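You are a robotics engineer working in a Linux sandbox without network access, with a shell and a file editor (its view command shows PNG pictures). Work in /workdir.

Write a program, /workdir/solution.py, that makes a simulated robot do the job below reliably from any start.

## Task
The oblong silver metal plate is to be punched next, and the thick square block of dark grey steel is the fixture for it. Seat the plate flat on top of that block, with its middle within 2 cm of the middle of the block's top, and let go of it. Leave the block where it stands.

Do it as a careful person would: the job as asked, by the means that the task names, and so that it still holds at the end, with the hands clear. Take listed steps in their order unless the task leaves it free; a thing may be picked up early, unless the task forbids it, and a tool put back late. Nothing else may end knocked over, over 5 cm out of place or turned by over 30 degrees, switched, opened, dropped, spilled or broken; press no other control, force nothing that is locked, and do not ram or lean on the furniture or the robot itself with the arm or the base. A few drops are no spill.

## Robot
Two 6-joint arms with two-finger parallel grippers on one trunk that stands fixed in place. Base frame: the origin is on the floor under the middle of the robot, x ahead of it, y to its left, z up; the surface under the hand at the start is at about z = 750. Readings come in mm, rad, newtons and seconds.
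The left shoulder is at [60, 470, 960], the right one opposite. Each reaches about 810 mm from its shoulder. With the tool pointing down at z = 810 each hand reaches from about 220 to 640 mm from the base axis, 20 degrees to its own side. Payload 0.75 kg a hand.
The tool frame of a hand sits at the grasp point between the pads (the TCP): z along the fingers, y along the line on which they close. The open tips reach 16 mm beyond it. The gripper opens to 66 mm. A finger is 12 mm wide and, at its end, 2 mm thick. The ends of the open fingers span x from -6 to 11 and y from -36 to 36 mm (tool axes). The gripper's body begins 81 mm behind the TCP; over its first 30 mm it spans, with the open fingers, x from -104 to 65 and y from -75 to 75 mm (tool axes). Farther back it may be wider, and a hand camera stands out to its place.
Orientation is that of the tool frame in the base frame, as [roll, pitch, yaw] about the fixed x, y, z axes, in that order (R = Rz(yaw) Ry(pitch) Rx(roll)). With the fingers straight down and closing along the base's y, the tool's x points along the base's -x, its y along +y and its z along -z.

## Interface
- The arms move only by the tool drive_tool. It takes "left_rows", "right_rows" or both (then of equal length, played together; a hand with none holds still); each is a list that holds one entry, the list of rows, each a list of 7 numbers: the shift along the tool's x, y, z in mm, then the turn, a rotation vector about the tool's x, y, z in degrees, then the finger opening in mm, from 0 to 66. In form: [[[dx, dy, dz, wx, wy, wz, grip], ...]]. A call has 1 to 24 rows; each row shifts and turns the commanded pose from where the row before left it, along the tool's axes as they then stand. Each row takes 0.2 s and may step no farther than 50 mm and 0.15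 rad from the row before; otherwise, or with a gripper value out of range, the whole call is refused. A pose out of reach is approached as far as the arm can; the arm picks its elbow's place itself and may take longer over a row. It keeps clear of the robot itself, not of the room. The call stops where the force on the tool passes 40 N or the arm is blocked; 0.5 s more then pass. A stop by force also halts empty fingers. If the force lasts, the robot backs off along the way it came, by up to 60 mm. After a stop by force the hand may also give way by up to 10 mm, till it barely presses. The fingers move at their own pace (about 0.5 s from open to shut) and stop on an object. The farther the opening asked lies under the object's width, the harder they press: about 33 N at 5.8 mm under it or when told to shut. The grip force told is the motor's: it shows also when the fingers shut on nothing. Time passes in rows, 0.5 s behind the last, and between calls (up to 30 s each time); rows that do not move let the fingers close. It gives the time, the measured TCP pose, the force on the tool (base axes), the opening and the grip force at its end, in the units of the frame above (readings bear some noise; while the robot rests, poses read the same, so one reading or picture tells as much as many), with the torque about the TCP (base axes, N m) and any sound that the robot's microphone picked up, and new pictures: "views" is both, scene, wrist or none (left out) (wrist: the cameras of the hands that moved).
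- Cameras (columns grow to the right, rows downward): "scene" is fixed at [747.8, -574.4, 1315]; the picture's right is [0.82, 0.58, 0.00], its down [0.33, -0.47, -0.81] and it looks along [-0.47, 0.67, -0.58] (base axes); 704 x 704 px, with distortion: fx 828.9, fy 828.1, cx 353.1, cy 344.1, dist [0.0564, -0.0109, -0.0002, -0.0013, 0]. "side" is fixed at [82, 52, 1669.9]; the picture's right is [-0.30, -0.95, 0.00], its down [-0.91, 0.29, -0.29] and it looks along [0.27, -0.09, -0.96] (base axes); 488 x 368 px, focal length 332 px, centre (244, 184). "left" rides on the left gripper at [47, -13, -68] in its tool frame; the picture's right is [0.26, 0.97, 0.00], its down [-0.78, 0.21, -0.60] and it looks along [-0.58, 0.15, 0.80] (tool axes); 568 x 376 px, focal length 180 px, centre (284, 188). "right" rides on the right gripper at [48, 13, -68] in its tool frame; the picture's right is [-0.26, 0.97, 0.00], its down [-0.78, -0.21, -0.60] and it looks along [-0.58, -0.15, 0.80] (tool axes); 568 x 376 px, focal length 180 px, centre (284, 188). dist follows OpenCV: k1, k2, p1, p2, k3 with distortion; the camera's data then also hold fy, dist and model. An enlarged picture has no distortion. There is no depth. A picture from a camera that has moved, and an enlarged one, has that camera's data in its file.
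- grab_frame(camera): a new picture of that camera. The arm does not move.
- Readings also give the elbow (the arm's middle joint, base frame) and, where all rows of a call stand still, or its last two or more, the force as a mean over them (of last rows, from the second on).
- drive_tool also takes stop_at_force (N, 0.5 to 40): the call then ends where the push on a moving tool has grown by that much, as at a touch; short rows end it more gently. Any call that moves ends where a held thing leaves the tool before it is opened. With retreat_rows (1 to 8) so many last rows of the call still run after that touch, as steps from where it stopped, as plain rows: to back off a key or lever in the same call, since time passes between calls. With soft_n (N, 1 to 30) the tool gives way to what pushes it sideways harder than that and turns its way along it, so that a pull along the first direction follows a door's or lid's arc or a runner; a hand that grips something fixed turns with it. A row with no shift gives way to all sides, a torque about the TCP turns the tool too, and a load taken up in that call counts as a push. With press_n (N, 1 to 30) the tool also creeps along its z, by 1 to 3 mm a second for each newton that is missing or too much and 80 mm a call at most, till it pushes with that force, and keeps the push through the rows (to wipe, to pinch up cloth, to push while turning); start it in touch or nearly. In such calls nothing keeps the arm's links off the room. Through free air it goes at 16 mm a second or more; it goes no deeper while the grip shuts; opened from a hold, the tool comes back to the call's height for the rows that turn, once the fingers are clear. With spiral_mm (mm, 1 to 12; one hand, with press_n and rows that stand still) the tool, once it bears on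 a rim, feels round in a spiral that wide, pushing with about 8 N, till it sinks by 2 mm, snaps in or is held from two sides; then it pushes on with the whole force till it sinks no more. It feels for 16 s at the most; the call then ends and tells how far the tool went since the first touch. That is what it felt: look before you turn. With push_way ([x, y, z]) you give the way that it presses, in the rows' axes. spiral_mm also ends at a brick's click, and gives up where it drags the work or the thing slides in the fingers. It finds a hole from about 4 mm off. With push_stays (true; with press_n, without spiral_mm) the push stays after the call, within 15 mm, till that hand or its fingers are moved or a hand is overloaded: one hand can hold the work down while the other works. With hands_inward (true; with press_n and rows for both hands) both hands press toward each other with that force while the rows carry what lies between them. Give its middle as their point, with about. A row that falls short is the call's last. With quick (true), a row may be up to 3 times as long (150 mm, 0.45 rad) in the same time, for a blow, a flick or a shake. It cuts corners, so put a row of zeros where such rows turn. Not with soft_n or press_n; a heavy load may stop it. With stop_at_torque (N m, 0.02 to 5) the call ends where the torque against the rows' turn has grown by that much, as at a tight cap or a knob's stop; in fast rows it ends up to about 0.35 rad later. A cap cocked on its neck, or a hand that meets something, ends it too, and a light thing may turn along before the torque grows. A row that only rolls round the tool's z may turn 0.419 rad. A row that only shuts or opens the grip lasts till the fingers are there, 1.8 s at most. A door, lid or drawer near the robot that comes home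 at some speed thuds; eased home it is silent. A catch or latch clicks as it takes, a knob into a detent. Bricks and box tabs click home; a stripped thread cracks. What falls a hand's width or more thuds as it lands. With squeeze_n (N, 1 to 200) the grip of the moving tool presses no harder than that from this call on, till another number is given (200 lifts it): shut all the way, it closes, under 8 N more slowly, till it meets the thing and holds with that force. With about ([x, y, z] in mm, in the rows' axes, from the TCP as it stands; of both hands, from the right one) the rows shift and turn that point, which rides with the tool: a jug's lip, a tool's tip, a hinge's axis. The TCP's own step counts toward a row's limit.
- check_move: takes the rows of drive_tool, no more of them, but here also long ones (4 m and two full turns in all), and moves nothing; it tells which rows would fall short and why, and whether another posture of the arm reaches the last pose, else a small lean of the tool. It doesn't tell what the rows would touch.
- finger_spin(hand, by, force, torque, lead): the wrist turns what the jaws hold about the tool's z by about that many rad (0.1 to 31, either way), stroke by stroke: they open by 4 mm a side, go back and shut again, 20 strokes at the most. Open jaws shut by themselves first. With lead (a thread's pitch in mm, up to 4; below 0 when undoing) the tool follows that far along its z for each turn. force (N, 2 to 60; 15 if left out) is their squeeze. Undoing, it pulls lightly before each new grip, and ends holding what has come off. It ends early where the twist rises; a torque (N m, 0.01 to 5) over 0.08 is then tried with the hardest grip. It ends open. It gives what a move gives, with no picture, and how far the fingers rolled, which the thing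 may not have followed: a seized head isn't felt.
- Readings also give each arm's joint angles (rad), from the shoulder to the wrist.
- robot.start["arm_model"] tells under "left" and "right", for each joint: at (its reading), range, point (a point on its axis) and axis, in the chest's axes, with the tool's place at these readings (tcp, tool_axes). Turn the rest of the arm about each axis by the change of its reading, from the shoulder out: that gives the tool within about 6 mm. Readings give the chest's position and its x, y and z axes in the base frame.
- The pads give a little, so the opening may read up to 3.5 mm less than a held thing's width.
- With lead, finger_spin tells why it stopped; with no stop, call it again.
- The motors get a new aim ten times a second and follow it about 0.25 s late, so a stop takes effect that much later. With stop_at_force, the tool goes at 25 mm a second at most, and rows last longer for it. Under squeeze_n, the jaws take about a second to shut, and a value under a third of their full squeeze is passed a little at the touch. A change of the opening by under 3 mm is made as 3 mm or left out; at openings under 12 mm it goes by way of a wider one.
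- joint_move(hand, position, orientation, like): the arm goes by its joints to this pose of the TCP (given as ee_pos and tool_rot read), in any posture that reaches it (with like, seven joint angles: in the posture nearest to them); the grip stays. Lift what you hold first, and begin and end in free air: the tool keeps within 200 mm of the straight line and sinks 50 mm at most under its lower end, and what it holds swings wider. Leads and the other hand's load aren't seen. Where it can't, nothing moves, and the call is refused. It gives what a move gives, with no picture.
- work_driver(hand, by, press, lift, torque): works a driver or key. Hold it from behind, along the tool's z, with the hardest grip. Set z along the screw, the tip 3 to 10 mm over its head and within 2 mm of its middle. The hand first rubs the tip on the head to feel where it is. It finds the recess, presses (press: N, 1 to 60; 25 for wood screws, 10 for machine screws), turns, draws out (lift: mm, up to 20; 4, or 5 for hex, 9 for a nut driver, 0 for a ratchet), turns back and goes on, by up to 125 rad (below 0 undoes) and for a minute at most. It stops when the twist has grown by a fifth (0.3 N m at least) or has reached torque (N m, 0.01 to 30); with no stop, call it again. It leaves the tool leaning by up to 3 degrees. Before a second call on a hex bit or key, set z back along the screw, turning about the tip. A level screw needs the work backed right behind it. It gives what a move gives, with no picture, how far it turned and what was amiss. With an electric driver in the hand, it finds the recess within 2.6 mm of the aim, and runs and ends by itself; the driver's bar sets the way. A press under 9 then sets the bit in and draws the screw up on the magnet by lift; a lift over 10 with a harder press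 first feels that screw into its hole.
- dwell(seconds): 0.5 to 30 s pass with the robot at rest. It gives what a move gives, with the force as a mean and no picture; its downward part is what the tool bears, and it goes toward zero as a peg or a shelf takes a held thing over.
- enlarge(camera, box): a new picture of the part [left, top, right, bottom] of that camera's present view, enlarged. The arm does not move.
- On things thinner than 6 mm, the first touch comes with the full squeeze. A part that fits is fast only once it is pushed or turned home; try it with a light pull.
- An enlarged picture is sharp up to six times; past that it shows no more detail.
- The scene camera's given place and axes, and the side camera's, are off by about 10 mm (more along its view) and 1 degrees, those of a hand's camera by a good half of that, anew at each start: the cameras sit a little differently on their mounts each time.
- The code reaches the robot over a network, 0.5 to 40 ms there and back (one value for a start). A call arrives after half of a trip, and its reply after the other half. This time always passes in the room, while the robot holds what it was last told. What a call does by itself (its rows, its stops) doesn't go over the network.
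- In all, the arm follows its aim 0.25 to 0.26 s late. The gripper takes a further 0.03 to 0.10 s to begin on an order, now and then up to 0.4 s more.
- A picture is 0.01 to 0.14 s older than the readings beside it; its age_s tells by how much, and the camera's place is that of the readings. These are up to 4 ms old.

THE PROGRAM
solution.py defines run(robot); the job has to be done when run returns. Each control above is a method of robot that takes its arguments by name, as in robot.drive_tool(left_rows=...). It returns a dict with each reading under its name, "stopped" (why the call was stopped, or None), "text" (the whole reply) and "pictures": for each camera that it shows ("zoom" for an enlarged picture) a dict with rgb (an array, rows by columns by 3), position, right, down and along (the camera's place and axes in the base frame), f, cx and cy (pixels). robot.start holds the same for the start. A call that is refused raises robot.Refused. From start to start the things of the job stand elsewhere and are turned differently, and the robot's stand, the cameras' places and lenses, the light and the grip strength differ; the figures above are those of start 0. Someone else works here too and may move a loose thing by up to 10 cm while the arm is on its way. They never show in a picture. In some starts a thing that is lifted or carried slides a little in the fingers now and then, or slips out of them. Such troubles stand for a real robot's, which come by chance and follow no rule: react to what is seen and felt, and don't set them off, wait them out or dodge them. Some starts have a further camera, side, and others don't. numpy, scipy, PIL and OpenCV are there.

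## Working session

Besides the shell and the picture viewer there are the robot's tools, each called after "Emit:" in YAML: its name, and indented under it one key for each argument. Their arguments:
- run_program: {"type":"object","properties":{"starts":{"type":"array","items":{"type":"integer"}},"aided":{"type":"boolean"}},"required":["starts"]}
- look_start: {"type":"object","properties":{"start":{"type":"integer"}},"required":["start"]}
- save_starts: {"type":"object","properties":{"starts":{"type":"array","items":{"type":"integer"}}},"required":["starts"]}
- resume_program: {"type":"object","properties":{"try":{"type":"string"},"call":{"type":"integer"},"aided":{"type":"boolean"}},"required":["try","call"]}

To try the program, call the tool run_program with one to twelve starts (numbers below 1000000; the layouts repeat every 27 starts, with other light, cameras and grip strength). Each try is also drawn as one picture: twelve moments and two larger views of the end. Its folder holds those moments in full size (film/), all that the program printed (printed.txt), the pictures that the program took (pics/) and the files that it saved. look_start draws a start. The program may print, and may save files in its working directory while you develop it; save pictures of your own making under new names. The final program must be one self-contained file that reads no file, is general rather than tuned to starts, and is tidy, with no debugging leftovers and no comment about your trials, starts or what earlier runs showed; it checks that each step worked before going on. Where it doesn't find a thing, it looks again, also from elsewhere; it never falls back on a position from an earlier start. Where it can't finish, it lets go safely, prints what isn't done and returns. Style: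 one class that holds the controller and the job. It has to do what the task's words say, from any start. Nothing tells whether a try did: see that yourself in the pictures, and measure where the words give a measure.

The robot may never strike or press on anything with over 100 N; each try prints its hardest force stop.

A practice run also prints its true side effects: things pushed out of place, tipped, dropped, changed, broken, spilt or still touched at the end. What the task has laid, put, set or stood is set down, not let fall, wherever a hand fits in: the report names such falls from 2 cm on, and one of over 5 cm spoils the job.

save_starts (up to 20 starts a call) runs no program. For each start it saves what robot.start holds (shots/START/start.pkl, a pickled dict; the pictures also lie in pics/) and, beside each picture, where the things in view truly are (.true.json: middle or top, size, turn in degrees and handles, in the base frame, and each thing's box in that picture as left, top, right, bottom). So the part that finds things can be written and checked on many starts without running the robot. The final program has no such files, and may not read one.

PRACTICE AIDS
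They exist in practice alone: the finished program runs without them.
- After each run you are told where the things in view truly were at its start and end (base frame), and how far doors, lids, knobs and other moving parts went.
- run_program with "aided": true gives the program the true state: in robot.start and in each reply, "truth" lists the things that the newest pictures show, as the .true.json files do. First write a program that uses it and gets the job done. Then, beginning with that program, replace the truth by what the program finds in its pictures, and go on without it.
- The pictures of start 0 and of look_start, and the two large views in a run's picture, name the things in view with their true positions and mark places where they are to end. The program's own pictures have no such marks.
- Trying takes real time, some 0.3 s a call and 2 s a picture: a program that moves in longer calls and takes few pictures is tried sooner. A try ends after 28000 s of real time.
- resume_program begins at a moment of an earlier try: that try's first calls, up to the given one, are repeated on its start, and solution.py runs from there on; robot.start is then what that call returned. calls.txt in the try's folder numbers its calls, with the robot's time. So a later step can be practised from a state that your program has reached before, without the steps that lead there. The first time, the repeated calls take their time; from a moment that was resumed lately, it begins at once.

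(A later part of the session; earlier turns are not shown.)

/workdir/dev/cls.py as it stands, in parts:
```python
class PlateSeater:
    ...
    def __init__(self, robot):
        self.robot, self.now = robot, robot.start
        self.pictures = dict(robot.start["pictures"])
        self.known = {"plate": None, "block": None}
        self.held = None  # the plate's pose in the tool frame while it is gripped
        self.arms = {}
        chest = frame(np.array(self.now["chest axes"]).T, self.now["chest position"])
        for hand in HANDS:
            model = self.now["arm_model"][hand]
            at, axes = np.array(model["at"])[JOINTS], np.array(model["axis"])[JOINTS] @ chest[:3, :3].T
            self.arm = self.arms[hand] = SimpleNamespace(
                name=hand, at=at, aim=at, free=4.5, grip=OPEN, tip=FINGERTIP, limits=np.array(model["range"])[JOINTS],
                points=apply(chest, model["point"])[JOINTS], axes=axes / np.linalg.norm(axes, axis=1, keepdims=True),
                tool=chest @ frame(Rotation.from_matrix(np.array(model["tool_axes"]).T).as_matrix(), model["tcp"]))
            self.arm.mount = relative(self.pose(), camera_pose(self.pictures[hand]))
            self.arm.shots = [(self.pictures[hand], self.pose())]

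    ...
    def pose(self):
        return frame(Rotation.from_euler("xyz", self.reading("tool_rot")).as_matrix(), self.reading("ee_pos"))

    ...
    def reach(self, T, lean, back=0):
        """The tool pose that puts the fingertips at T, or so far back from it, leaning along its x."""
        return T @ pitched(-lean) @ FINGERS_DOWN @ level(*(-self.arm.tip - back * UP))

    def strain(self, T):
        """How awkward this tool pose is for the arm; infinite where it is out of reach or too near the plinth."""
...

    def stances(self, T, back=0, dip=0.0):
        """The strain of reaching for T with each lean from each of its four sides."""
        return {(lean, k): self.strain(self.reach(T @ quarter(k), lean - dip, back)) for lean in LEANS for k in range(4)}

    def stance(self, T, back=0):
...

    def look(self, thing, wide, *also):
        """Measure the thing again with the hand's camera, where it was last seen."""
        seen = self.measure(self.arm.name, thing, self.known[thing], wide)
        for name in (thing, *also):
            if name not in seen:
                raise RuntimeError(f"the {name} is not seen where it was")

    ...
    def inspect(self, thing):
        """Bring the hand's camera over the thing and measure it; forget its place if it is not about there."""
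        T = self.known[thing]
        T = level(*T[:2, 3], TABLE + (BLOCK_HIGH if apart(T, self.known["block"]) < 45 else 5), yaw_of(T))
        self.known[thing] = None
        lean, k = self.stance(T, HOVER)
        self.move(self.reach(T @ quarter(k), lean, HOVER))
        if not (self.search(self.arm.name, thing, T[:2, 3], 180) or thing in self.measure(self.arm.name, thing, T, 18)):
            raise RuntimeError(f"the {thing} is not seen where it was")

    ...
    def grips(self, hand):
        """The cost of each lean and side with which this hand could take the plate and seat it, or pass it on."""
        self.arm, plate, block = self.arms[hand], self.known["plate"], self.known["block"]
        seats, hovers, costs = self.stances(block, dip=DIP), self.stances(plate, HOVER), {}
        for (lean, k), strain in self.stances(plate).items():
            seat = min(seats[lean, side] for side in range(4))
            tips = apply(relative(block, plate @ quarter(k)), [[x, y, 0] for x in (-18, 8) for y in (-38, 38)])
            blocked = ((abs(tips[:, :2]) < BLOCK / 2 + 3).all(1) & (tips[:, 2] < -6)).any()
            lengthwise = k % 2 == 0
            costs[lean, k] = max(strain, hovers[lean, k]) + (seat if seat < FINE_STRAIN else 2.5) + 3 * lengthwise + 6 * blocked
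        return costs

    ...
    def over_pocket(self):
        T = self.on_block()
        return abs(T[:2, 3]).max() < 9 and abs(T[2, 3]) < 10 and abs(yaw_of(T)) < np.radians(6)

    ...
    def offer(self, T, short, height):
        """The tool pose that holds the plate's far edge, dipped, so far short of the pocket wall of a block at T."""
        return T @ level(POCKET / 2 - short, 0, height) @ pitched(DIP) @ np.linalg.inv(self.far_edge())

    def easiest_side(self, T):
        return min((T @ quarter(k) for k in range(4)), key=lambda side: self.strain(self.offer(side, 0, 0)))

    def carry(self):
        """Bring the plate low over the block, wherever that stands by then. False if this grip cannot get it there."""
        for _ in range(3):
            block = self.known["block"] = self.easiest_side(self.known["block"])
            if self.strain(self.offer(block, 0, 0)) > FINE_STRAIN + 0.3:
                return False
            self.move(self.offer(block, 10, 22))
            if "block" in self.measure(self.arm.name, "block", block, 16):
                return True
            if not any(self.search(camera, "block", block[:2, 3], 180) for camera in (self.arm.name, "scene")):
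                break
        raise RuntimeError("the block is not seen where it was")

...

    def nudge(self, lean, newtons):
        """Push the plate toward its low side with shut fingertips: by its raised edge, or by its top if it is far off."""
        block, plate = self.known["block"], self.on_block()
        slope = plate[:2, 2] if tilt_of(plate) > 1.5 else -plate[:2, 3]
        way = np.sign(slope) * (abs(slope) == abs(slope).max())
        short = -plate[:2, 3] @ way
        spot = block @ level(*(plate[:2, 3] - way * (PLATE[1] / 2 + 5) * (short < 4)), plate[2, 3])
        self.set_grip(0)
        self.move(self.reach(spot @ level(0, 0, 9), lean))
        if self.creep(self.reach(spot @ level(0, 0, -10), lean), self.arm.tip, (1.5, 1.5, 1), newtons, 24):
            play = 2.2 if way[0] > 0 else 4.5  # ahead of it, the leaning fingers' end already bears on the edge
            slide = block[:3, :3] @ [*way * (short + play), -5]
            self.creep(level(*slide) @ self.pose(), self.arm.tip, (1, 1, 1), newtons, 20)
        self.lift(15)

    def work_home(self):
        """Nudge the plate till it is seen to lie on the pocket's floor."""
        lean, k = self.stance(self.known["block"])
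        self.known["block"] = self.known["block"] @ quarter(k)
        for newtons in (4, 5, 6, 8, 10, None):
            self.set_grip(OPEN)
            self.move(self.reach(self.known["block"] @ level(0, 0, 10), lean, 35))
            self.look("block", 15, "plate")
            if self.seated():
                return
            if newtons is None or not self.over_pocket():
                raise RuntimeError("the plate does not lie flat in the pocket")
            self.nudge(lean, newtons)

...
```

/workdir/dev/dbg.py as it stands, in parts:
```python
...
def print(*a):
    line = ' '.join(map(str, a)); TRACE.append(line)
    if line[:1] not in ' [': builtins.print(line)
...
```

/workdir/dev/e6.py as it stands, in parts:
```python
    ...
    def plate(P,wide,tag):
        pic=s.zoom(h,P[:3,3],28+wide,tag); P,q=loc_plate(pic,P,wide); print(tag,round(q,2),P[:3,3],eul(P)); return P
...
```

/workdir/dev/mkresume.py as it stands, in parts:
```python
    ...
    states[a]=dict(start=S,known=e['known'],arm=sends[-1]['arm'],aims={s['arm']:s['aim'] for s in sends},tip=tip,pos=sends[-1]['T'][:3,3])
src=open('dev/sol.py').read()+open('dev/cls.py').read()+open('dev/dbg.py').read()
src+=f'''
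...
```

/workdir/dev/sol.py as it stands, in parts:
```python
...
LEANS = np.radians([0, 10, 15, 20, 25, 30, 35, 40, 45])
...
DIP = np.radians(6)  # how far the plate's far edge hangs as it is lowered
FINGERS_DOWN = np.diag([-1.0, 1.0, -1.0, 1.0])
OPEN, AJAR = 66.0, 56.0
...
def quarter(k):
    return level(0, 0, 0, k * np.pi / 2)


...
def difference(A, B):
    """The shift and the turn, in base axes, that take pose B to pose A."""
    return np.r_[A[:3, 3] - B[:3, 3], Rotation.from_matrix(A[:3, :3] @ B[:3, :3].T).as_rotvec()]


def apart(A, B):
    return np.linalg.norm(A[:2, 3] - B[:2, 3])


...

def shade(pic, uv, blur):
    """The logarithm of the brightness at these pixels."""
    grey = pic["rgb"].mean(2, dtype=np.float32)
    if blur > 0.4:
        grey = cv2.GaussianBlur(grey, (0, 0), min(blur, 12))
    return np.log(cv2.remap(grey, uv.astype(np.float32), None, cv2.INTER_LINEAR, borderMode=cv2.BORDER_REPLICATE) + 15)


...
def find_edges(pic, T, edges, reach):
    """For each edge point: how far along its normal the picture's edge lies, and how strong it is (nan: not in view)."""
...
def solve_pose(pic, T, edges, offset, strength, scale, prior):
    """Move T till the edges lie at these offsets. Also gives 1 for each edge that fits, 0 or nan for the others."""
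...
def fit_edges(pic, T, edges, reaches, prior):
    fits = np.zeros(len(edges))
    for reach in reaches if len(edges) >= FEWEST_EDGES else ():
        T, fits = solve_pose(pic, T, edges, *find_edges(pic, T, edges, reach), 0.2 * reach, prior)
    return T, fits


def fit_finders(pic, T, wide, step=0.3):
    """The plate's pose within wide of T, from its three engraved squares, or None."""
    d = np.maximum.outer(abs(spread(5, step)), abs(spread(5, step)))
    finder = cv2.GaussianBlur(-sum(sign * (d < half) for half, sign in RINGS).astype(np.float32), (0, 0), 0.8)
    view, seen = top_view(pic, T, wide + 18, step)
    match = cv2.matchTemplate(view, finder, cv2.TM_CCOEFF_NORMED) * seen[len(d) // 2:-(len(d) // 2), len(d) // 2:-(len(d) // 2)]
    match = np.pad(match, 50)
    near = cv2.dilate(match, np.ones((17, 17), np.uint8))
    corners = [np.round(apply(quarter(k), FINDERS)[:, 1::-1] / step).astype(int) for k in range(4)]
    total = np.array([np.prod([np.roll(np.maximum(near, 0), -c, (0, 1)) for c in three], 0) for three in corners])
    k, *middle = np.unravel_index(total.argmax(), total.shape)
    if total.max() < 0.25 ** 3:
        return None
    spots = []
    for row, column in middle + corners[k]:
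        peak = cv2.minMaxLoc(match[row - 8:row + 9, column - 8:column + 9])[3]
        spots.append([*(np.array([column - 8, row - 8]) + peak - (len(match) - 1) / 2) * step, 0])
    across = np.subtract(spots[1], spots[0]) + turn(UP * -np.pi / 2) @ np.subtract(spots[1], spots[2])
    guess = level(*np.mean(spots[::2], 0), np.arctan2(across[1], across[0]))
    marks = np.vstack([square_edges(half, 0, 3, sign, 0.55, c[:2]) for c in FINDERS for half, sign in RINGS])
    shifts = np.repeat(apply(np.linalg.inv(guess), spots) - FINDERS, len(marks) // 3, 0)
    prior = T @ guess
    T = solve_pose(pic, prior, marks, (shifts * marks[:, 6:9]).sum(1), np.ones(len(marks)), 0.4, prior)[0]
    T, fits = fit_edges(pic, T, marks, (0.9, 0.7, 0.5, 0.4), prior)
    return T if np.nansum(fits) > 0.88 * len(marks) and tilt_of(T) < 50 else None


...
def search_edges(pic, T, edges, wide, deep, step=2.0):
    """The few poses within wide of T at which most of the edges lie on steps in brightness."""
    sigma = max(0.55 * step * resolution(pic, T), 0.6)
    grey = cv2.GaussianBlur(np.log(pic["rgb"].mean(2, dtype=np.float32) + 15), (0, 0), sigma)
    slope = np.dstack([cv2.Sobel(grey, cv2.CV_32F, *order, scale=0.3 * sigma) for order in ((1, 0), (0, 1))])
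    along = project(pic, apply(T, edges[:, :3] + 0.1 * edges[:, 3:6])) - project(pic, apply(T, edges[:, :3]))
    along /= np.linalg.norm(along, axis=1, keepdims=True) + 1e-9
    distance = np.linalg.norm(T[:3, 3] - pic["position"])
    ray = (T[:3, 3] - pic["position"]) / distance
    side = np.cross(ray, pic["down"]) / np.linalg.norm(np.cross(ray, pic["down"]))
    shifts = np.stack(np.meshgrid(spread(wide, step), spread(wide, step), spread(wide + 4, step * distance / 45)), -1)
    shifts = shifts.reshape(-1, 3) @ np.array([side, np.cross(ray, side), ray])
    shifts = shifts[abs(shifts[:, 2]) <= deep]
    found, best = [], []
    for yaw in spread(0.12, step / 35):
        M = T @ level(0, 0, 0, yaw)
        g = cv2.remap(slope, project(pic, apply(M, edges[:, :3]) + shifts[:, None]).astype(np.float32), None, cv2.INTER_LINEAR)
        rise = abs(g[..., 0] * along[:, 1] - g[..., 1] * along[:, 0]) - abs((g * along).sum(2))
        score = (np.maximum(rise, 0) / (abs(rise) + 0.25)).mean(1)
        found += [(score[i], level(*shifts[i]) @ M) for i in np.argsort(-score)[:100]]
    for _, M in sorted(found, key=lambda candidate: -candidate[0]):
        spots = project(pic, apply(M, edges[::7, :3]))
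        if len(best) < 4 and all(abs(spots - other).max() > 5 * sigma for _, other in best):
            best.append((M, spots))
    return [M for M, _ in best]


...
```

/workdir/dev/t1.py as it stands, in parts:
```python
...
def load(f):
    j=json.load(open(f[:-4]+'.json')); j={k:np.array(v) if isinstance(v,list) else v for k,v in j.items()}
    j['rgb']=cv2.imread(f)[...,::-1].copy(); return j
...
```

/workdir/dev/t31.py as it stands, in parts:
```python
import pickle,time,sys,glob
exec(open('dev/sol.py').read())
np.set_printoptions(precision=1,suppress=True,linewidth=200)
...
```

View /workdir/dev/m1.png

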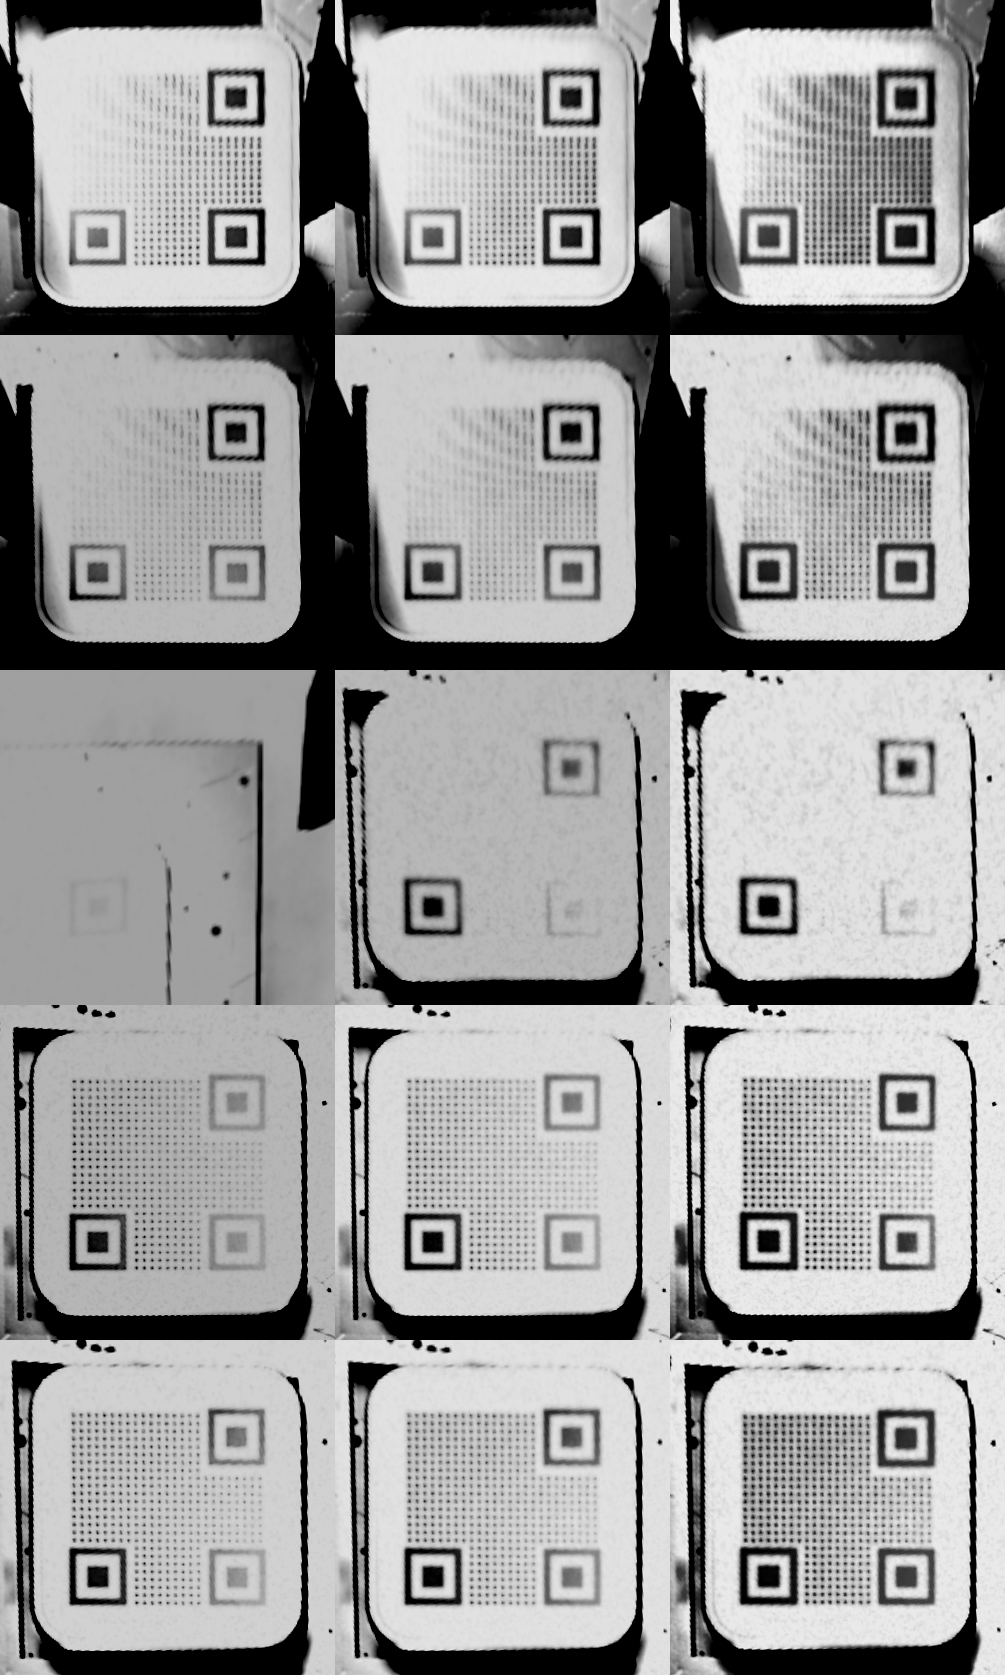

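```bash
cd /workdir; python3 - <<'E'
s=open('dev/sol.py').read()
s=s.replace('''def shade(pic, uv, blur):
    """The logarithm of the brightness at these pixels."""
    grey = pic["rgb"].mean(2, dtype=np.float32)
''','''def brightness(pic):
    """The picture's grey values, stretched near white, where only the dimmest colour still holds detail."""
    rgb = pic["rgb"].astype(np.float32)
    return rgb.mean(2) + 4 * np.maximum(rgb.min(2) - 230, 0)


def shade(pic, uv, blur):
    """The logarithm of the brightness at these pixels."""
    grey = brightness(pic)
''')
s=s.replace('''cv2.GaussianBlur(np.log(pic["rgb"].mean(2, dtype=np.float32) + 15), (0, 0), sigma)''','''cv2.GaussianBlur(np.log(brightness(pic) + 15), (0, 0), sigma)''')
s=s.replace('''    T, fits = fit_edges(pic, T, marks, (0.9, 0.7, 0.5, 0.4), prior)
    return T if''','''    for reach in (0.9, 0.7, 0.5, 0.4):
        offset, strength = find_edges(pic, T, marks, reach)
        bloom = marks[:, 9] * np.repeat((marks[:, 9] * offset).reshape(3, -1).mean(1), len(marks) // 3)  # glare thins dark lines
        T, fits = solve_pose(pic, T, marks, offset - bloom, strength, 0.2 * reach, prior)
    return T if''')
open('dev/sol.py','w').write(s)
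E
cat > dev/t33.py <<'E'
import pickle,time,sys,glob,numpy as np
A={};B={}
exec(open('dev/sol_v029.py').read(),A); exec(open('dev/sol.py').read(),B)
np.set_printoptions(precision=1,suppress=True,linewidth=200)
n=same=0; D=[]; DB=[]; tt=[0,0]
for run in sys.argv[1:]:
  for f in sorted(glob.glob(f'runs/{run}/log.pkl')):
    L=[e for e in pickle.load(open(f,'rb')) if 'guess' in e][:40]
    for e in L:
        pic,G=e['pic'],e['guess']; isb=e['radius']>=52+8 and e['radius'] not in (63,); P=e['known']['plate'] if isb else G
        wide=e['radius']-(52 if isb else 28); rs=[]; bs=[]
        for i,M in enumerate((A,B)):
            t=time.time(); r=None; scr=[]
            if P is not None and M['apart'](P,G)<70:
                r=M['fit_plate'](pic,P,wide+8); scr=[M['apply'](P if r is None else r,M['PLATE_BODY'])]
            rs.append(r); bs.append(M['fit_block'](pic,G,wide,wide+4,scr) if isb and wide>8 else None); tt[i]+=time.time()-t
        for nm,(a,b),acc in (('plate',rs,D),('block',bs,DB)):
            if (a is None)!=(b is None): print(f[5:-8],e['tag'],e['cam'],nm,'old' if b is None else 'NEW','only',(a if b is None else b)[:3,3],flush=True)
            elif a is not None:
                d=A['difference'](A['squared'](b,a),a)*[1,1,1,57,57,57]; acc.append(d)
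                if abs(d).max()>0.8: print(f[5:-8],e['tag'],e['cam'],nm,'diff',d,flush=True)
print(len(D),np.std(D,0)*10,len(DB),np.std(DB,0)*10,tt)
E
(python3 dev/t33.py '029_*' > /tmp/a.txt 2>&1 & python3 dev/t33.py '019_*' > /tmp/b.txt 2>&1; wait); cat /tmp/a.txt /tmp/b.txt
```

```text
029_start43 10 right block NEW only [308.   32.3 755.4]
029_start43 42 right plate NEW only [305.8  17.  771.1]
029_start43 42 right block diff [-2.2  4.7 -5.4  2.8 -0.  -0.2]
029_start43 44 right plate NEW only [311.1  30.2 780.9]
029_start43 56 right plate NEW only [309.5  31.4 770. ]
029_start43 57 right plate NEW only [309.6  31.4 769.9]
029_start43 70 right plate NEW only [309.4  32.9 764.6]
029_start43 75 right plate NEW only [306.4  32.1 763.9]
029_start43 84 right plate NEW only [303.5  30.4 761.8]
029_start43 95 right plate NEW only [304.1  30.1 761.2]
139 [0.4 0.5 0.8 0.4 0.6 0.3] 68 [2.7 5.7 6.5 3.4 0.1 0.2] [54.2614107131958, 94.6099750995636]
142 [0.7 0.6 0.8 0.2 0.4 0.1] 57 [0.1 0.2 0.6 0.9 0.7 0.4] [43.68274974822998, 80.5745735168457]
```

```bash
cd /workdir; python3 - <<'E'
s=open('dev/sol.py').read()
s=s.replace('''    rgb = pic["rgb"].astype(np.float32)
    return rgb.mean(2) + 4 * np.maximum(rgb.min(2) - 230, 0)
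''','''    if "grey" not in pic:
        rgb = pic["rgb"].astype(np.float32)
        pic["grey"] = rgb.mean(2) + 4 * np.maximum(rgb.min(2) - 230, 0)
    return pic["grey"]
''')
open('dev/sol.py','w').write(s)
c=open('dev/cls.py').read()
def rep(a,b):
    global c
    assert c.count(a)==1,(a,c.count(a)); c=c.replace(a,b)
rep('''        self.arms = {}
''','''        self.blind = []  # tool poses from which a thing was looked for in vain
        self.arms = {}
''')
rep('''    def stances(self, T, back=0, dip=0.0):
        """The strain of reaching for T with each lean from each of its four sides."""
        return {(lean, k): self.strain(self.reach(T @ quarter(k), lean - dip, back)) for lean in LEANS for k in range(4)}
''','''    def cost(self, T):
        """The strain of this tool pose, and more where the camera has failed again and again, as it does in glare."""
        misses = sum(apart(T, P) < 60 and np.linalg.norm(difference(T, P)[3:]) < 0.3 for P in self.blind)
        return self.strain(T) + 0.7 * max(misses - 1, 0)

    def stances(self, T, back=0, dip=0.0):
        """The cost of reaching for T with each lean from each of its four sides."""
        return {(lean, k): self.cost(self.reach(T @ quarter(k), lean - dip, back)) for lean in LEANS for k in range(4)}
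''')
rep('''    def look(self, thing, wide, *also):''','''    def lose_sight(self, thing):
        self.blind.append(self.pose())
        raise RuntimeError(f"the {thing} is not seen where it was")

    def look(self, thing, wide, *also):''')
rep('''                raise RuntimeError(f"the {name} is not seen where it was")''','''                self.lose_sight(name)''')
rep('''T, 18)):
            raise RuntimeError(f"the {thing} is not seen where it was")''','''T, 18)):
            self.lose_sight(thing)''')
rep('''        raise RuntimeError("the block is not seen where it was")''','''        return self.lose_sight("block")''')
rep('''key=lambda side: self.strain(self.offer(side, 0, 0)))''','''key=lambda side: self.cost(self.offer(side, 0, 0)))''')
rep('''        for (lean, k), strain in self.stances(plate).items():''','''        for (lean, k), take in self.stances(plate).items():''')
rep('''max(strain, hovers[lean, k])''','''max(take, hovers[lean, k])''')
rep('''    def nudge(self, lean, newtons):''','''    def nudge(self, lean, effort):''')
rep('''        short = -plate[:2, 3] @ way
''','''        short, newtons = -plate[:2, 3] @ way, 4 + effort
''')
rep('''            play = 2.2 if way[0] > 0 else 4.5  # ahead of it, the leaning fingers' end already bears on the edge
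            slide = block[:3, :3] @ [*way * (short + play), -5]''','''            slide = block[:3, :3] @ [*way * (short + NUDGE_PLAY[way[0]] + 0.8 * effort), -5]''')
rep('''        for newtons in (4, 5, 6, 8, 10, None):''','''        for effort in range(6):''')
rep('''            if newtons is None or not self.over_pocket():''','''            if effort == 5 or not self.over_pocket():''')
rep('''self.nudge(lean, newtons)''','''self.nudge(lean, effort)''')
open('dev/cls.py','w').write(c)
s=open('dev/sol.py').read()
s=s.replace('''FINGERS_DOWN = ''','''NUDGE_PLAY = {1: 2.2, 0: 6.5, -1: 4.5}  # travel that leaning fingertips need to push an edge ahead, aside or back
FINGERS_DOWN = ''',1)
open('dev/sol.py','w').write(s)
E
python3 dev/mkresume.py 029_start50:77 029_start43:75; grep -n '' runs/029_start50/calls.txt | sed -n 74,79p | cut -c1-100
```

```text
74:74 75.9 s drive_tool
75:75 77.1 s drive_tool
76:76 81.5 s drive_tool
77:77 81.5 s enlarge
78:78 83.2 s drive_tool
79:79 84.8 s drive_tool
```

Emit:
resume_program:
  try: "029_start50"
  call: 76
  aided: true

```text
start 50: the program ran to its end; ended at 164 s after 101 calls; force stops 0; side effects: none; picture: runs/031_start50/film.png
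truly, at the start (base frame, mm): oblong blank backup plate middle [633.0, -148.0, 753.0], turned 143.0 degrees; punching block seat top [316.0, -6.0, 767.0], turned 84.0 degrees; steel punching block middle [316.0, -6.0, 760.0], turned -6.0 degrees; round power plug middle [559.0, -335.0, 755.0], turned 90.0 degrees; black touchscreen wallet middle [566.0, -237.0, 756.0], turned -169.0 degrees; orange opening pick middle [577.0, -204.0, 751.0], turned 176.0 degrees; red display wedge middle [494.0, -85.0, 759.0], turned 180.0 degrees; clear usb dongle middle [608.0, -177.0, 755.0], turned 68.0 degrees; handwritten note card middle [645.0, -229.0, 751.0], turned -176.0 degrees; laminated guide board middle [557.0, 230.0, 752.0], turned 180.0 degrees; white charging plug middle [561.0, -535.0, 754.0], turned 90.0 degrees; round power lead middle [672.0, -381.0, 753.0]; wallet down key middle [720.0, -250.0, 766.0], slid to -0.0 (shut 0.0, open 1.0); wallet ok key middle [720.0, -239.0, 766.0], slid to -0.0 (shut 0.0, open 1.0); wallet on key middle [719.0, -229.0, 766.0], slid to -0.0 (shut 0.0, open 1.0); wallet up key middle [731.0, -249.0, 766.0], slid to -0.0 (shut 0.0, open 1.0)
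truly, at the end (base frame, mm): oblong blank backup plate middle [316.0, -7.0, 770.0], turned 84.0 degrees; punching block seat top [316.0, -7.0, 767.0], turned 84.0 degrees; steel punching block middle [316.0, -7.0, 760.0], turned -6.0 degrees; red display wedge middle [494.0, -85.0, 759.0], turned 180.0 degrees; automatic centre punch middle [583.0, 495.0, 758.0], turned 180.0 degrees; microfibre cloth middle [366.0, 669.0, 753.0], its own corners [[195.0, 833.0, 753.0], [204.0, 509.0, 754.0], [527.0, 512.0, 754.0], [518.0, 835.0, 755.0]], 100% lying open; orange opening pick middle [577.0, -204.0, 751.0], turned 176.0 degrees; black touchscreen wallet middle [566.0, -237.0, 756.0], turned -169.0 degrees; clear usb dongle middle [608.0, -177.0, 755.0], turned 68.0 degrees; laminated guide board middle [557.0, 230.0, 752.0], turned 180.0 degrees; spare washer middle [659.0, 534.0, 754.0], turned -95.0 degrees; spare washer middle [659.0, 566.0, 754.0], turned -146.0 degrees; grey plate tray middle [690.0, 435.0, 757.0], turned 180.0 degrees; cased miner middle [690.0, -12.0, 772.0], turned -165.0 degrees; spare washer middle [690.0, 534.0, 754.0], turned -112.0 degrees; yellow washer tray middle [690.0, 550.0, 757.0], turned 180.0 degrees
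truly, parts that move: wallet down key slides from 0 (shut) to 1 (open) mm: -0 at the start, -0 to -0 on the way, -0 at the end; wallet ok key slides from 0 (shut) to 1 (open) mm: -0 at the start, -0 to -0 on the way, -0 at the end; wallet on key slides from 0 (shut) to 1 (open) mm: -0 at the start, -0 to -0 on the way, -0 at the end; wallet up key slides from 0 (shut) to 1 (open) mm: -0 at the start, -0 to -0 on the way, -0 at the end; wallet f key slides from 0 (shut) to 1 (open) mm: -0 at the start, -0 to -0 on the way, -0 at the end; wallet delete key slides from 0 (shut) to 1 (open) mm: -0 at the start, -0 to -0 on the way, -0 at the end; wallet e key slides from 0 (shut) to 1 (open) mm: -0 at the start, -0 to -0 on the way, -0 at the end; wallet zero key slides from 0 (shut) to 1 (open) mm: -0 at the start, -0 to -0 on the way, -0 at the end
 B [309.9 -17.7 780.9]  rel [0.5 1.1 2.8] [ 0.1 -0.1  3.1] 
  creep 14 True left [-0.2 -0.  -5.9] [-0.
  creep 9 True left [-0.4  0.9 -5.7] [ 0. 
 B [310.7 -17.1 781.1]  rel [ 0.5 -0.2  2.7] [ 0.  -0.   3.2] 
  creep 16 True left [-1.1  0.5 -5.9] [-0.
  creep 9 True left [-0.9 -0.7 -5.3] [-0.3
 B [310.7 -17.3 781. ]  rel [ 0.3 -0.2  2.6] [-0.1 -0.2  3. ] 
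  creep 23 True left [ 0.1  0.2 -6.3] [ 0.
  creep 10 True left [ 0.2 -0.7 -5.1] [-0.
 B [311.  -17.6 780.9]  rel [ 0.3 -0.2  2.1] [-0.1 -0.   1.4]
```

Emit:
resume_program:
  try: "029_start43"
  call: 74
  aided: true

```text
start 43: the program ran to its end; ended at 226 s after 197 calls; force stops 0; side effects: none; picture: runs/032_start43/film.png
truly, at the start (base frame, mm): oblong blank backup plate middle [583.0, -148.0, 753.0], turned 143.0 degrees; punching block seat top [312.0, 35.0, 767.0], turned -179.0 degrees; steel punching block middle [312.0, 35.0, 760.0], turned 91.0 degrees; touchscreen wallet side button middle [481.0, -207.0, 757.0], slid to -0.0 (shut 0.0, open 0.0); black touchscreen wallet middle [516.0, -237.0, 756.0], turned -169.0 degrees; round power plug middle [509.0, -335.0, 755.0], turned 90.0 degrees; laminated guide board middle [507.0, 230.0, 752.0], turned 180.0 degrees; orange opening pick middle [527.0, -204.0, 751.0], turned 176.0 degrees; clear usb dongle middle [558.0, -177.0, 755.0], turned 68.0 degrees; red display wedge middle [444.0, -85.0, 759.0], turned 180.0 degrees; handwritten note card middle [595.0, -229.0, 751.0], turned -176.0 degrees; grey node computer middle [637.0, 242.0, 772.0], turned 178.0 degrees; round power lead middle [622.0, -381.0, 753.0]; cased miner middle [640.0, -12.0, 772.0], turned -165.0 degrees; cased miner fan middle [661.0, -6.0, 784.0], turned to 0.0 degrees (shut 0.0, open 360.0); wallet down key middle [670.0, -250.0, 766.0], slid to -0.0 (shut 0.0, open 1.0)
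truly, at the end (base frame, mm): oblong blank backup plate middle [312.0, 30.0, 771.0], turned -177.0 degrees; punching block seat top [312.0, 30.0, 767.0], turned -177.0 degrees; steel punching block middle [312.0, 30.0, 760.0], turned 93.0 degrees; red display wedge middle [444.0, -85.0, 759.0], turned 180.0 degrees; automatic centre punch middle [533.0, 495.0, 758.0], turned 180.0 degrees; laminated guide board middle [507.0, 230.0, 752.0], turned 180.0 degrees; touchscreen wallet side button middle [481.0, -207.0, 757.0], slid to -0.0 (shut 0.0, open 0.0); orange opening pick middle [527.0, -204.0, 751.0], turned 176.0 degrees; microfibre cloth middle [316.0, 669.0, 753.0], its own corners [[145.0, 833.0, 753.0], [154.0, 509.0, 754.0], [477.0, 512.0, 754.0], [468.0, 835.0, 755.0]], 100% lying open; clear usb dongle middle [558.0, -177.0, 755.0], turned 68.0 degrees; cased miner middle [640.0, -12.0, 772.0], turned -165.0 degrees; black touchscreen wallet middle [516.0, -237.0, 756.0], turned -169.0 degrees; grey plate tray middle [640.0, 435.0, 757.0], turned 180.0 degrees; spare washer middle [640.0, 534.0, 754.0], turned -112.0 degrees; cased miner fan middle [661.0, -6.0, 784.0], turned to 0.0 degrees (shut 0.0, open 360.0); yellow washer tray middle [640.0, 550.0, 757.0], turned 180.0 degrees
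truly, parts that move: touchscreen wallet side button slides from 0 (shut) to 0 (open) mm: -0 at the start, -0 to -0 on the way, -0 at the end; cased miner fan turns from 0 (shut) to 360 (open) degrees: 0 at the start, 0 to 0 on the way, 0 at the end; wallet down key slides from 0 (shut) to 1 (open) mm: -0 at the start, -0 to -0 on the way, -0 at the end; wallet on key slides from 0 (shut) to 1 (open) mm: -0 at the start, -0 to -0 on the way, -0 at the end; wallet ok key slides from 0 (shut) to 1 (open) mm: -0 at the start, -0 to -0 on the way, -0 at the end; wallet f key slides from 0 (shut) to 1 (open) mm: -0 at the start, -0 to -0 on the way, -0 at the end; wallet delete key slides from 0 (shut) to 1 (open) mm: -0 at the start, -0 to -0 on the way, -0 at the end; wallet up key slides from 0 (shut) to 1 (open) mm: -0 at the start, -0 to -0 on the way, -0 at the end
Setback: the plate does not lie flat in the pocket.
 B [307.8  32.6 759.4]  rel [-0.8  1.9  4.3] [0.1 4.  3.6] 
  creep 19 True left [ -0.3   0.  -11. ] [
  creep 9 True left [-0.5  0.7 -3.6] [-0.1
 B [308.4  34.  758.7]  rel [0.4 2.2 4.3] [-0.2 -2.9  3.4] 
  creep 18 True left [-0.5  0.5 -6.8] [-0.
  creep 13 True left [ 0.5 -0.  -5.6] [-0.
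 B [310.1  34.2 758.5]  rel [0.  0.7 3.5] [ 0.5 -2.9  0.1] 
  creep 22 True left [-0.8  0.5 -9.8] [-0.
  creep 20 True left [-0.4 -1.  -5.1] [ 0.
 B [309.5  32.6 758.8]  rel [-0.   0.6  3.1] [-0.1 -2.8 -0.4] 
  creep 12 True left [ -0.9   0.3 -10. ] [
  creep 20 True left [-0.4 -1.1 -5.2] [ 0.
 B [308.5  29.2 759.9]  rel [0.2 0.3 2.4] [ 0.  -2.5  0.3] 
  creep 20 True left [-1.1  0.3 -9.9] [-0.
  creep 12 True left [-0.5 -0.7 -4.8] [ 1.
 B [309.2  26.6 758.8]  rel [-0.   0.7  2.9] [-0.1 -1.7 -0.4]
```

```bash
cd /workdir; grep 'see#' runs/031_start50/trace.txt runs/032_start43/trace.txt | cut -d: -f2 | sed 's/right block//' | cut -c1-170; grep -n "def nudge" -A32 dev/cls.py | head -40; diff <(grep -n "def press\|def rub\|def work_home" -A22 dev/solution_016.py) /dev/null | cut -c1-160 | head -50
```

```text
  see#2  B [309.9 -17.7 780.9] [81.3 -1.6  3.6] rel [0.5 1.1 2.8] [ 0.1 -0.1  3.1] TRUE [315.0, -6.0, 771.0] 84.0 4 B [316.0, -6.0] -6.0
  see#31  B [310.7 -17.1 781.1] [81.2 -1.8  3.3] rel [ 0.5 -0.2  2.7] [ 0.  -0.   3.2] TRUE [316.0, -6.0, 771.0] 84.0 3 B [316.0, -6.0] -6.0
  see#62  B [310.7 -17.3 781. ] [81.3 -1.8  3.4] rel [ 0.3 -0.2  2.6] [-0.1 -0.2  3. ] TRUE [316.0, -6.0, 771.0] 84.0 3 B [316.0, -6.0] -6.0
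  see#101  B [311.  -17.6 780.9] [81.3 -1.8  3.4] rel [ 0.3 -0.2  2.1] [-0.1 -0.   1.4] TRUE [316.0, -7.0, 770.0] 84.0 2 B [316.0, -7.0] -6.0
  see#2  B [307.8  32.6 759.4] [87.9  0.7  3.5] rel [-0.8  1.9  4.3] [0.1 4.  3.6] TRUE [309.0, 34.0, 772.0] -179.0 5 B [311.0, 35.0] 91.0
  see#36  B [308.4  34.  758.7] [87.8  0.7  3.6] rel [0.4 2.2 4.3] [-0.2 -2.9  3.4] TRUE [310.0, 37.0, 772.0] -179.0 5 B [312.0, 37.0] 91.0
  see#73  B [310.1  34.2 758.5] [87.5  0.7  3.3] rel [0.  0.7 3.5] [ 0.5 -2.9  0.1] TRUE [312.0, 37.0, 771.0] -178.0 3 B [312.0, 37.0] 91.0
  see#121  B [309.5  32.6 758.8] [88.1  0.8  3.6] rel [-0.   0.6  3.1] [-0.1 -2.8 -0.4] TRUE [312.0, 35.0, 771.0] -178.0 3 B [312.0, 35.0] 92.0
  see#159  B [308.5  29.2 759.9] [88.6  1.   3.1] rel [0.2 0.3 2.4] [ 0.  -2.5  0.3] TRUE [312.0, 32.0, 771.0] -178.0 3 B [312.0, 32.0] 92.0
  see#197  B [309.2  26.6 758.8] [89.   0.7  3.6] rel [-0.   0.7  2.9] [-0.1 -1.7 -0.4] TRUE [312.0, 30.0, 771.0] -177.0 2 B [312.0, 30.0] 93.0
379:    def nudge(self, lean, effort):
380-        """Push the plate toward its low side with shut fingertips: by its raised edge, or by its top if it is far off."""
381-        block, plate = self.known["block"], self.on_block()
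382-        slope = plate[:2, 2] if tilt_of(plate) > 1.5 else -plate[:2, 3]
383-        way = np.sign(slope) * (abs(slope) == abs(slope).max())
384-        short, newtons = -plate[:2, 3] @ way, 4 + effort
385-        spot = block @ level(*(plate[:2, 3] - way * (PLATE[1] / 2 + 5) * (short < 4)), plate[2, 3])
386-        self.set_grip(0)
387-        self.move(self.reach(spot @ level(0, 0, 9), lean))
388-        if self.creep(self.reach(spot @ level(0, 0, -10), lean), self.arm.tip, (1.5, 1.5, 1), newtons, 24):
389-            slide = block[:3, :3] @ [*way * (short + NUDGE_PLAY[way[0]] + 0.8 * effort), -5]
390-            self.creep(level(*slide) @ self.pose(), self.arm.tip, (1, 1, 1), newtons, 20)
391-        self.lift(15)
392-
393-    def work_home(self):
394-        """Nudge the plate till it is seen to lie on the pocket's floor."""
395-        lean, k = self.stance(self.known["block"])
396-        self.known["block"] = self.known["block"] @ quarter(k)
397-        for effort in range(6):
398-            self.set_grip(OPEN)
399-            self.move(self.reach(self.known["block"] @ level(0, 0, 10), lean, 35))
400-            self.look("block", 15, "plate")
401-            if self.seated():
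402-                return
403-            if effort == 5 or not self.over_pocket():
404-                raise RuntimeError("the plate does not lie flat in the pocket")
405-            self.nudge(lean, effort)
406-
407-    def set_aside(self):
408-        """Lay the held plate on a bright, bare stretch of the table that both hands reach."""
409-        pic = self.grab("scene")
410-
411-        def clutter(T):
1,23d0
< 728:    def work_home(self):
< 729-        """Press and slide the plate toward its low side with shut fingertips, till it lies on the pocket's floor."""
< 730-        lean, k = self.stance(self.known["block"])
< 731-        self.known["block"] = self.known["block"] @ quarter(k)
< 732-        for newtons in (7, 9, 11, 13, 13, None):
< 733-            self.set_grip(OPEN)
< 734-            self.move(self.reach(self.known["block"] @ level(0, 0, 10), lean, 35))
< 735-            self.look("block", 15, "plate")
< 736-            if self.seated():
< 737-                return
< 738-            if newtons is None or not self.over_pocket():
< 739-                raise RuntimeError("the plate does not lie flat in the pocket")
< 740-            block, plate = self.known["block"], self.on_block()
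< 741-            low = plate[:2, 2] if tilt_of(plate) > 1.5 else -plate[:2, 3]
< 742-            low = low / np.linalg.norm(low)
< 743-            spot = block @ level(*(plate[:2, 3] - 9 * low), plate[2, 3])
< 744-            self.set_grip(0)
< 745-            self.move(self.reach(spot @ level(0, 0, 9), lean))
< 746-            if self.creep(self.reach(spot @ level(0, 0, -8), lean), self.arm.tip, (3, 2, 1), newtons, 18):
< 747-                slide = block[:3, :3] @ [*(2 * low - plate[:2, 3]), -5]
< 748-                self.creep(level(*slide) @ self.pose(), self.arm.tip, (0.5, 0.5, 1), newtons, 8)
< 749-            self.lift(15)
< 750-
```

```bash
cd /workdir; for r in 029_start33 029_start45 029_start47 029_start53 029_start27; do echo $r; awk '/work_home/{f=1} f' runs/$r/trace.txt | grep -A1 'free' | grep -v '^--' | cut -c1-330; done; echo; grep -A1 free runs/032_start43/trace.txt | grep -v '^--' | tail -12 | cut -c1-400
```

```text
029_start33
    free 4.5 steps -2.0/0.1/1.7 -2.0/-0.8/1.9 -2.0/-0.2/3.9 -1.9/-0.2/4.8 -1.6/-3.8/4.6 -1.7/-3.1/5.2 -1.5/-0.6/5.8 -1.3/-0.4/5.2 -1.5/-1.2/6.1 -1.2/-0.0/7.2 -0.9/-0.1/8.0 -0.6/-1.3/5.1 -1.5/0.0/5.7 -1.3/0.0/6.0 -1.2/0.0/8.7
  creep 15 True left [-1.1 -0.2 -7.6] [-0.2  0.2 -0.1] F [-6.6, -8.4, 8.6]
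    free 4.5 steps -0.0/0.0/8.6 -0.0/0.1/8.6
  creep 2 True left [ 0.7  1.  -5.2] [-0.5  0.   0.3] F [-2.7, -3.1, 8.6]
029_start45
    free 5.3 steps -1.7/-2.3/4.4 -2.0/-2.2/4.8 -1.8/-3.3/4.4 -2.0/-3.2/4.6 -1.9/-2.5/5.5 -1.6/-1.1/4.9 -1.8/-2.0/5.7 -1.6/-0.5/6.1 -1.5/0.0/5.3 -1.7/-0.1/6.9 -1.2/-0.0/9.1 -0.5/-1.4/7.3 -1.1/-0.0/6.8 -1.2/-0.0/8.5 -0.7/-0.0/9.0 -0.6/0.0/9.0 -0.6/0.2/10.2
  creep 17 True left [-0.8  0.9 -7.3] [-0.2 -0.1  0.4] F [-11.3, -19.5, 10.7]
    free 5.3 steps -0.0/-0.2/9.4
  creep 1 True left [ 1.   0.  -4.9] [-0.   0.1  0.1] F [-11.6, -20.4, 9.9]
029_start47
    free 5.2 steps -1.7/-3.2/3.8 -2.0/-1.5/5.1 -1.7/-1.5/4.3 -2.0/-0.7/4.6 -1.9/-5.9/4.5 -1.9/-2.4/5.1 -1.7/-2.4/5.2 -1.7/-0.4/6.8 -1.2/0.2/7.0 -1.2/0.6/5.3 -1.6/-2.5/3.5 -2.0/-0.4/4.6 -1.8/0.0/3.8 -2.0/-0.0/5.3 -1.6/-0.1/6.3 -1.3/-0.1/4.9 -1.8/-0.2/7.8 -0.9/-0.1/8.4 -0.7/0.1/1.4 -2.0/0.1/10.5
  creep 20 True left [ 0.  -0.1 -8.2] [-0.1  0.1  0.1] F [-4.9, -11.6, 10.5]
    free 5.2 steps -0.1/-0.1/10.6 -0.1/0.0/13.9 -0.0/0.0/13.8 -0.0/-0.2/14.5 -0.0/0.0/15.4 -0.0/0.0/14.8 -0.0/0.0/14.8 -0.0/-0.0/14.7
  creep 8 True left [ 0.7 -0.6 -4.6] [-0.3  0.1 -0.2] F [-11.7, -18.5, 14.7]
029_start53
    free 5.0 steps -1.7/-1.9/3.4 -2.0/-2.3/4.3 -1.9/-2.6/3.6 -2.0/-3.1/5.0 -1.7/0.5/5.2 -1.6/-2.9/3.7 -2.0/-2.4/4.3 -1.9/-1.4/7.2 -1.1/0.0/8.1 -0.8/0.0/9.9
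  creep 10 True left [ -0.2  -1.  -12.9] [-0.   0.1 -0.2] F [-5.6, -13.2, 9.8]
    free 5.0 steps -0.0/-0.0/8.3 -0.7/-2.1/4.8 -1.6/0.2/9.0 -0.5/-0.2/9.1 -0.0/0.0/8.5 -0.7/-0.0/8.3 -0.7/-0.2/5.1 -1.5/-0.3/8.9 -0.5/0.0/8.9 -0.5/0.0/10.3 -0.0/-0.1/11.7 0.0/0.0/10.4 0.0/-0.0/9.7
  creep 13 True left [-0.7  0.8 -2.2] [-0.2  0.   0.3] F [-7.0, -22.1, 9.7]
029_start27
    free 4.5 steps -2.0/0.3/-6.5 -2.0/0.3/-6.3 -2.0/0.1/-4.8 -2.0/-1.5/-4.7 -2.0/-0.2/-4.5 -2.0/0.1/-3.2 -2.0/-0.1/-1.3 -2.0/0.5/-0.3 -2.0/-0.1/2.0 -2.0/0.4/1.3 -2.0/0.1/2.4 -2.0/-0.0/4.3 -1.7/-0.2/3.8 -1.9/-1.7/4.4 -1.7/-0.1/5.8 -1.3/-1.7/3.6 -2.0/-1.9/5.2 -1.5/-1.9/6.1 -1.2/0.0/5.9 -1.3/-0.1/8.1 -0.6/-0.1/7.7 -0.7/-0.1/9.9
  creep 22 True left [ -0.5   1.1 -11.4] [-0.6  0.  -0.1] F [-3.3, -8.5, 9.6]
    free 4.5 steps -0.0/-0.0/9.5 -0.0/0.1/9.8 -0.0/0.0/10.2 -0.0/0.4/9.2 0.0/0.0/10.2 0.0/-2.1/6.4 -1.1/-0.1/8.1 -0.6/0.0/9.7 0.0/0.0/9.1 0.0/-0.0/7.4 -0.8/0.0/8.1 -0.6/0.3/5.9 -1.3/-0.1/8.1 -0.6/-0.0/8.0 -0.6/-0.0/12.0
  creep 15 True left [ 0.2  0.7 -3.4] [-0.3  0.1  0.1] F [5.0, 1.4, 12.1]

    free 4.5 steps -2.0/-0.3/4.2 -2.0/-3.8/3.5 -2.0/-1.8/5.1 -2.0/-0.6/5.0 -2.0/-2.4/5.1 -2.0/0.0/4.7 -2.0/-3.8/3.5 -2.0/-0.6/4.4 -2.0/-2.8/6.2 -1.8/-1.6/4.6 -2.0/-0.8/7.9 -1.3/0.0/8.2 -1.2/0.1/9.4 -0.8/0.0/8.1 -1.2/0.0/8.8 -1.0/-0.1/9.7 -0.7/-0.0/7.7 -1.3/0.0/8.6 -1.0/-0.1/8.5 -1.1/0.0/8.8 -1.0/0.0/9.8 -0.7/-0.1/12.0
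  creep 22 True left [-0.8  0.5 -9.8] [-0.   0.1  0.1] F [6.1, 11.4, 12.5]
    free 4.5 steps 0.1/0.1/9.3 -0.8/0.2/9.1 -0.8/0.0/9.0 -0.9/0.1/10.3 -0.5/0.0/8.4 -1.1/0.0/10.8 0.0/-0.1/10.4 -0.6/-0.0/13.8 -0.0/-0.1/14.0 -0.0/0.0/14.8 -0.0/0.0/14.6 -0.0/0.0/14.5 -0.0/0.0/14.0 -0.0/0.1/14.6 -0.0/0.0/13.8 -0.0/0.0/14.7 -0.0/-0.1/14.6 -0.0/0.0/13.6 -0.0/-0.0/16.7 -0.0/0.0/15.7
  creep 20 True left [-0.4 -1.  -5.1] [ 0.8 -0.5  0.2] F [-5.0, 2.6, 15.7]
    free 4.5 steps -2.0/-1.9/3.8 -2.0/0.1/4.9 -2.0/-0.2/5.0 -2.0/-2.1/5.8 -2.0/-2.0/3.7 -2.0/-2.7/5.7 -2.0/-2.9/3.8 -2.0/-0.0/5.0 -2.0/-1.9/5.9 -2.0/-1.9/6.1 -2.0/-0.2/9.0 -1.2/-0.1/12.5
  creep 12 True left [ -0.9   0.3 -10. ] [-0.2  0.   0.1] F [7.2, 11.2, 13.0]
    free 4.5 steps 0.0/-0.0/8.2 -1.4/0.0/7.4 -1.7/0.1/8.0 -1.5/0.0/7.9 -1.5/0.0/8.2 -1.4/0.1/9.4 -1.0/-0.1/9.2 -1.1/0.1/8.4 -1.3/-0.1/9.6 -1.0/0.0/10.8 -0.7/0.0/10.1 -0.9/0.0/12.2 -0.0/0.1/11.3 -0.6/0.0/12.7 -0.0/0.0/13.5 -0.0/0.0/13.2 0.0/-0.0/11.5 0.0/-0.0/10.8 -0.7/0.0/11.7 0.0/0.1/18.9
  creep 20 True left [-0.4 -1.1 -5.2] [ 0.4 -0.5  0.1] F [-8.3, -6.3, 18.5]
    free 4.5 steps -2.0/-0.6/2.3 -2.0/-2.2/4.5 -2.0/-0.2/3.6 -2.0/-1.7/4.3 -2.0/-1.5/5.0 -2.0/-2.4/5.2 -2.0/-1.7/5.8 -2.0/-2.8/4.9 -2.0/-1.8/4.7 -2.0/-0.2/8.0 -1.8/0.0/10.0 -1.2/0.0/12.1 -0.6/-0.1/11.7 -0.7/0.0/10.6 -1.0/-0.0/9.8 -1.3/-0.0/10.2 -1.2/0.0/12.0 -0.6/-0.0/10.1 -1.2/0.1/11.1 -0.9/0.0/12.9
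  creep 20 True left [-1.1  0.3 -9.9] [-0.3  0.1  0. ] F [6.7, 12.5, 13.4]
    free 4.5 steps 0.1/-0.0/9.0 -1.4/-0.2/11.0 -0.9/0.0/11.8 -0.6/-0.0/9.4 -1.3/0.3/10.2 -1.1/0.0/12.1 -0.5/-0.1/11.0 -0.8/0.1/13.2 0.0/-0.1/13.5 0.0/0.0/12.9 0.0/-0.1/11.8 -0.7/-0.0/12.7
  creep 12 True left [-0.5 -0.7 -4.8] [ 1.5 -1.   0.2] F [7.7, 21.1, 13.6]
```

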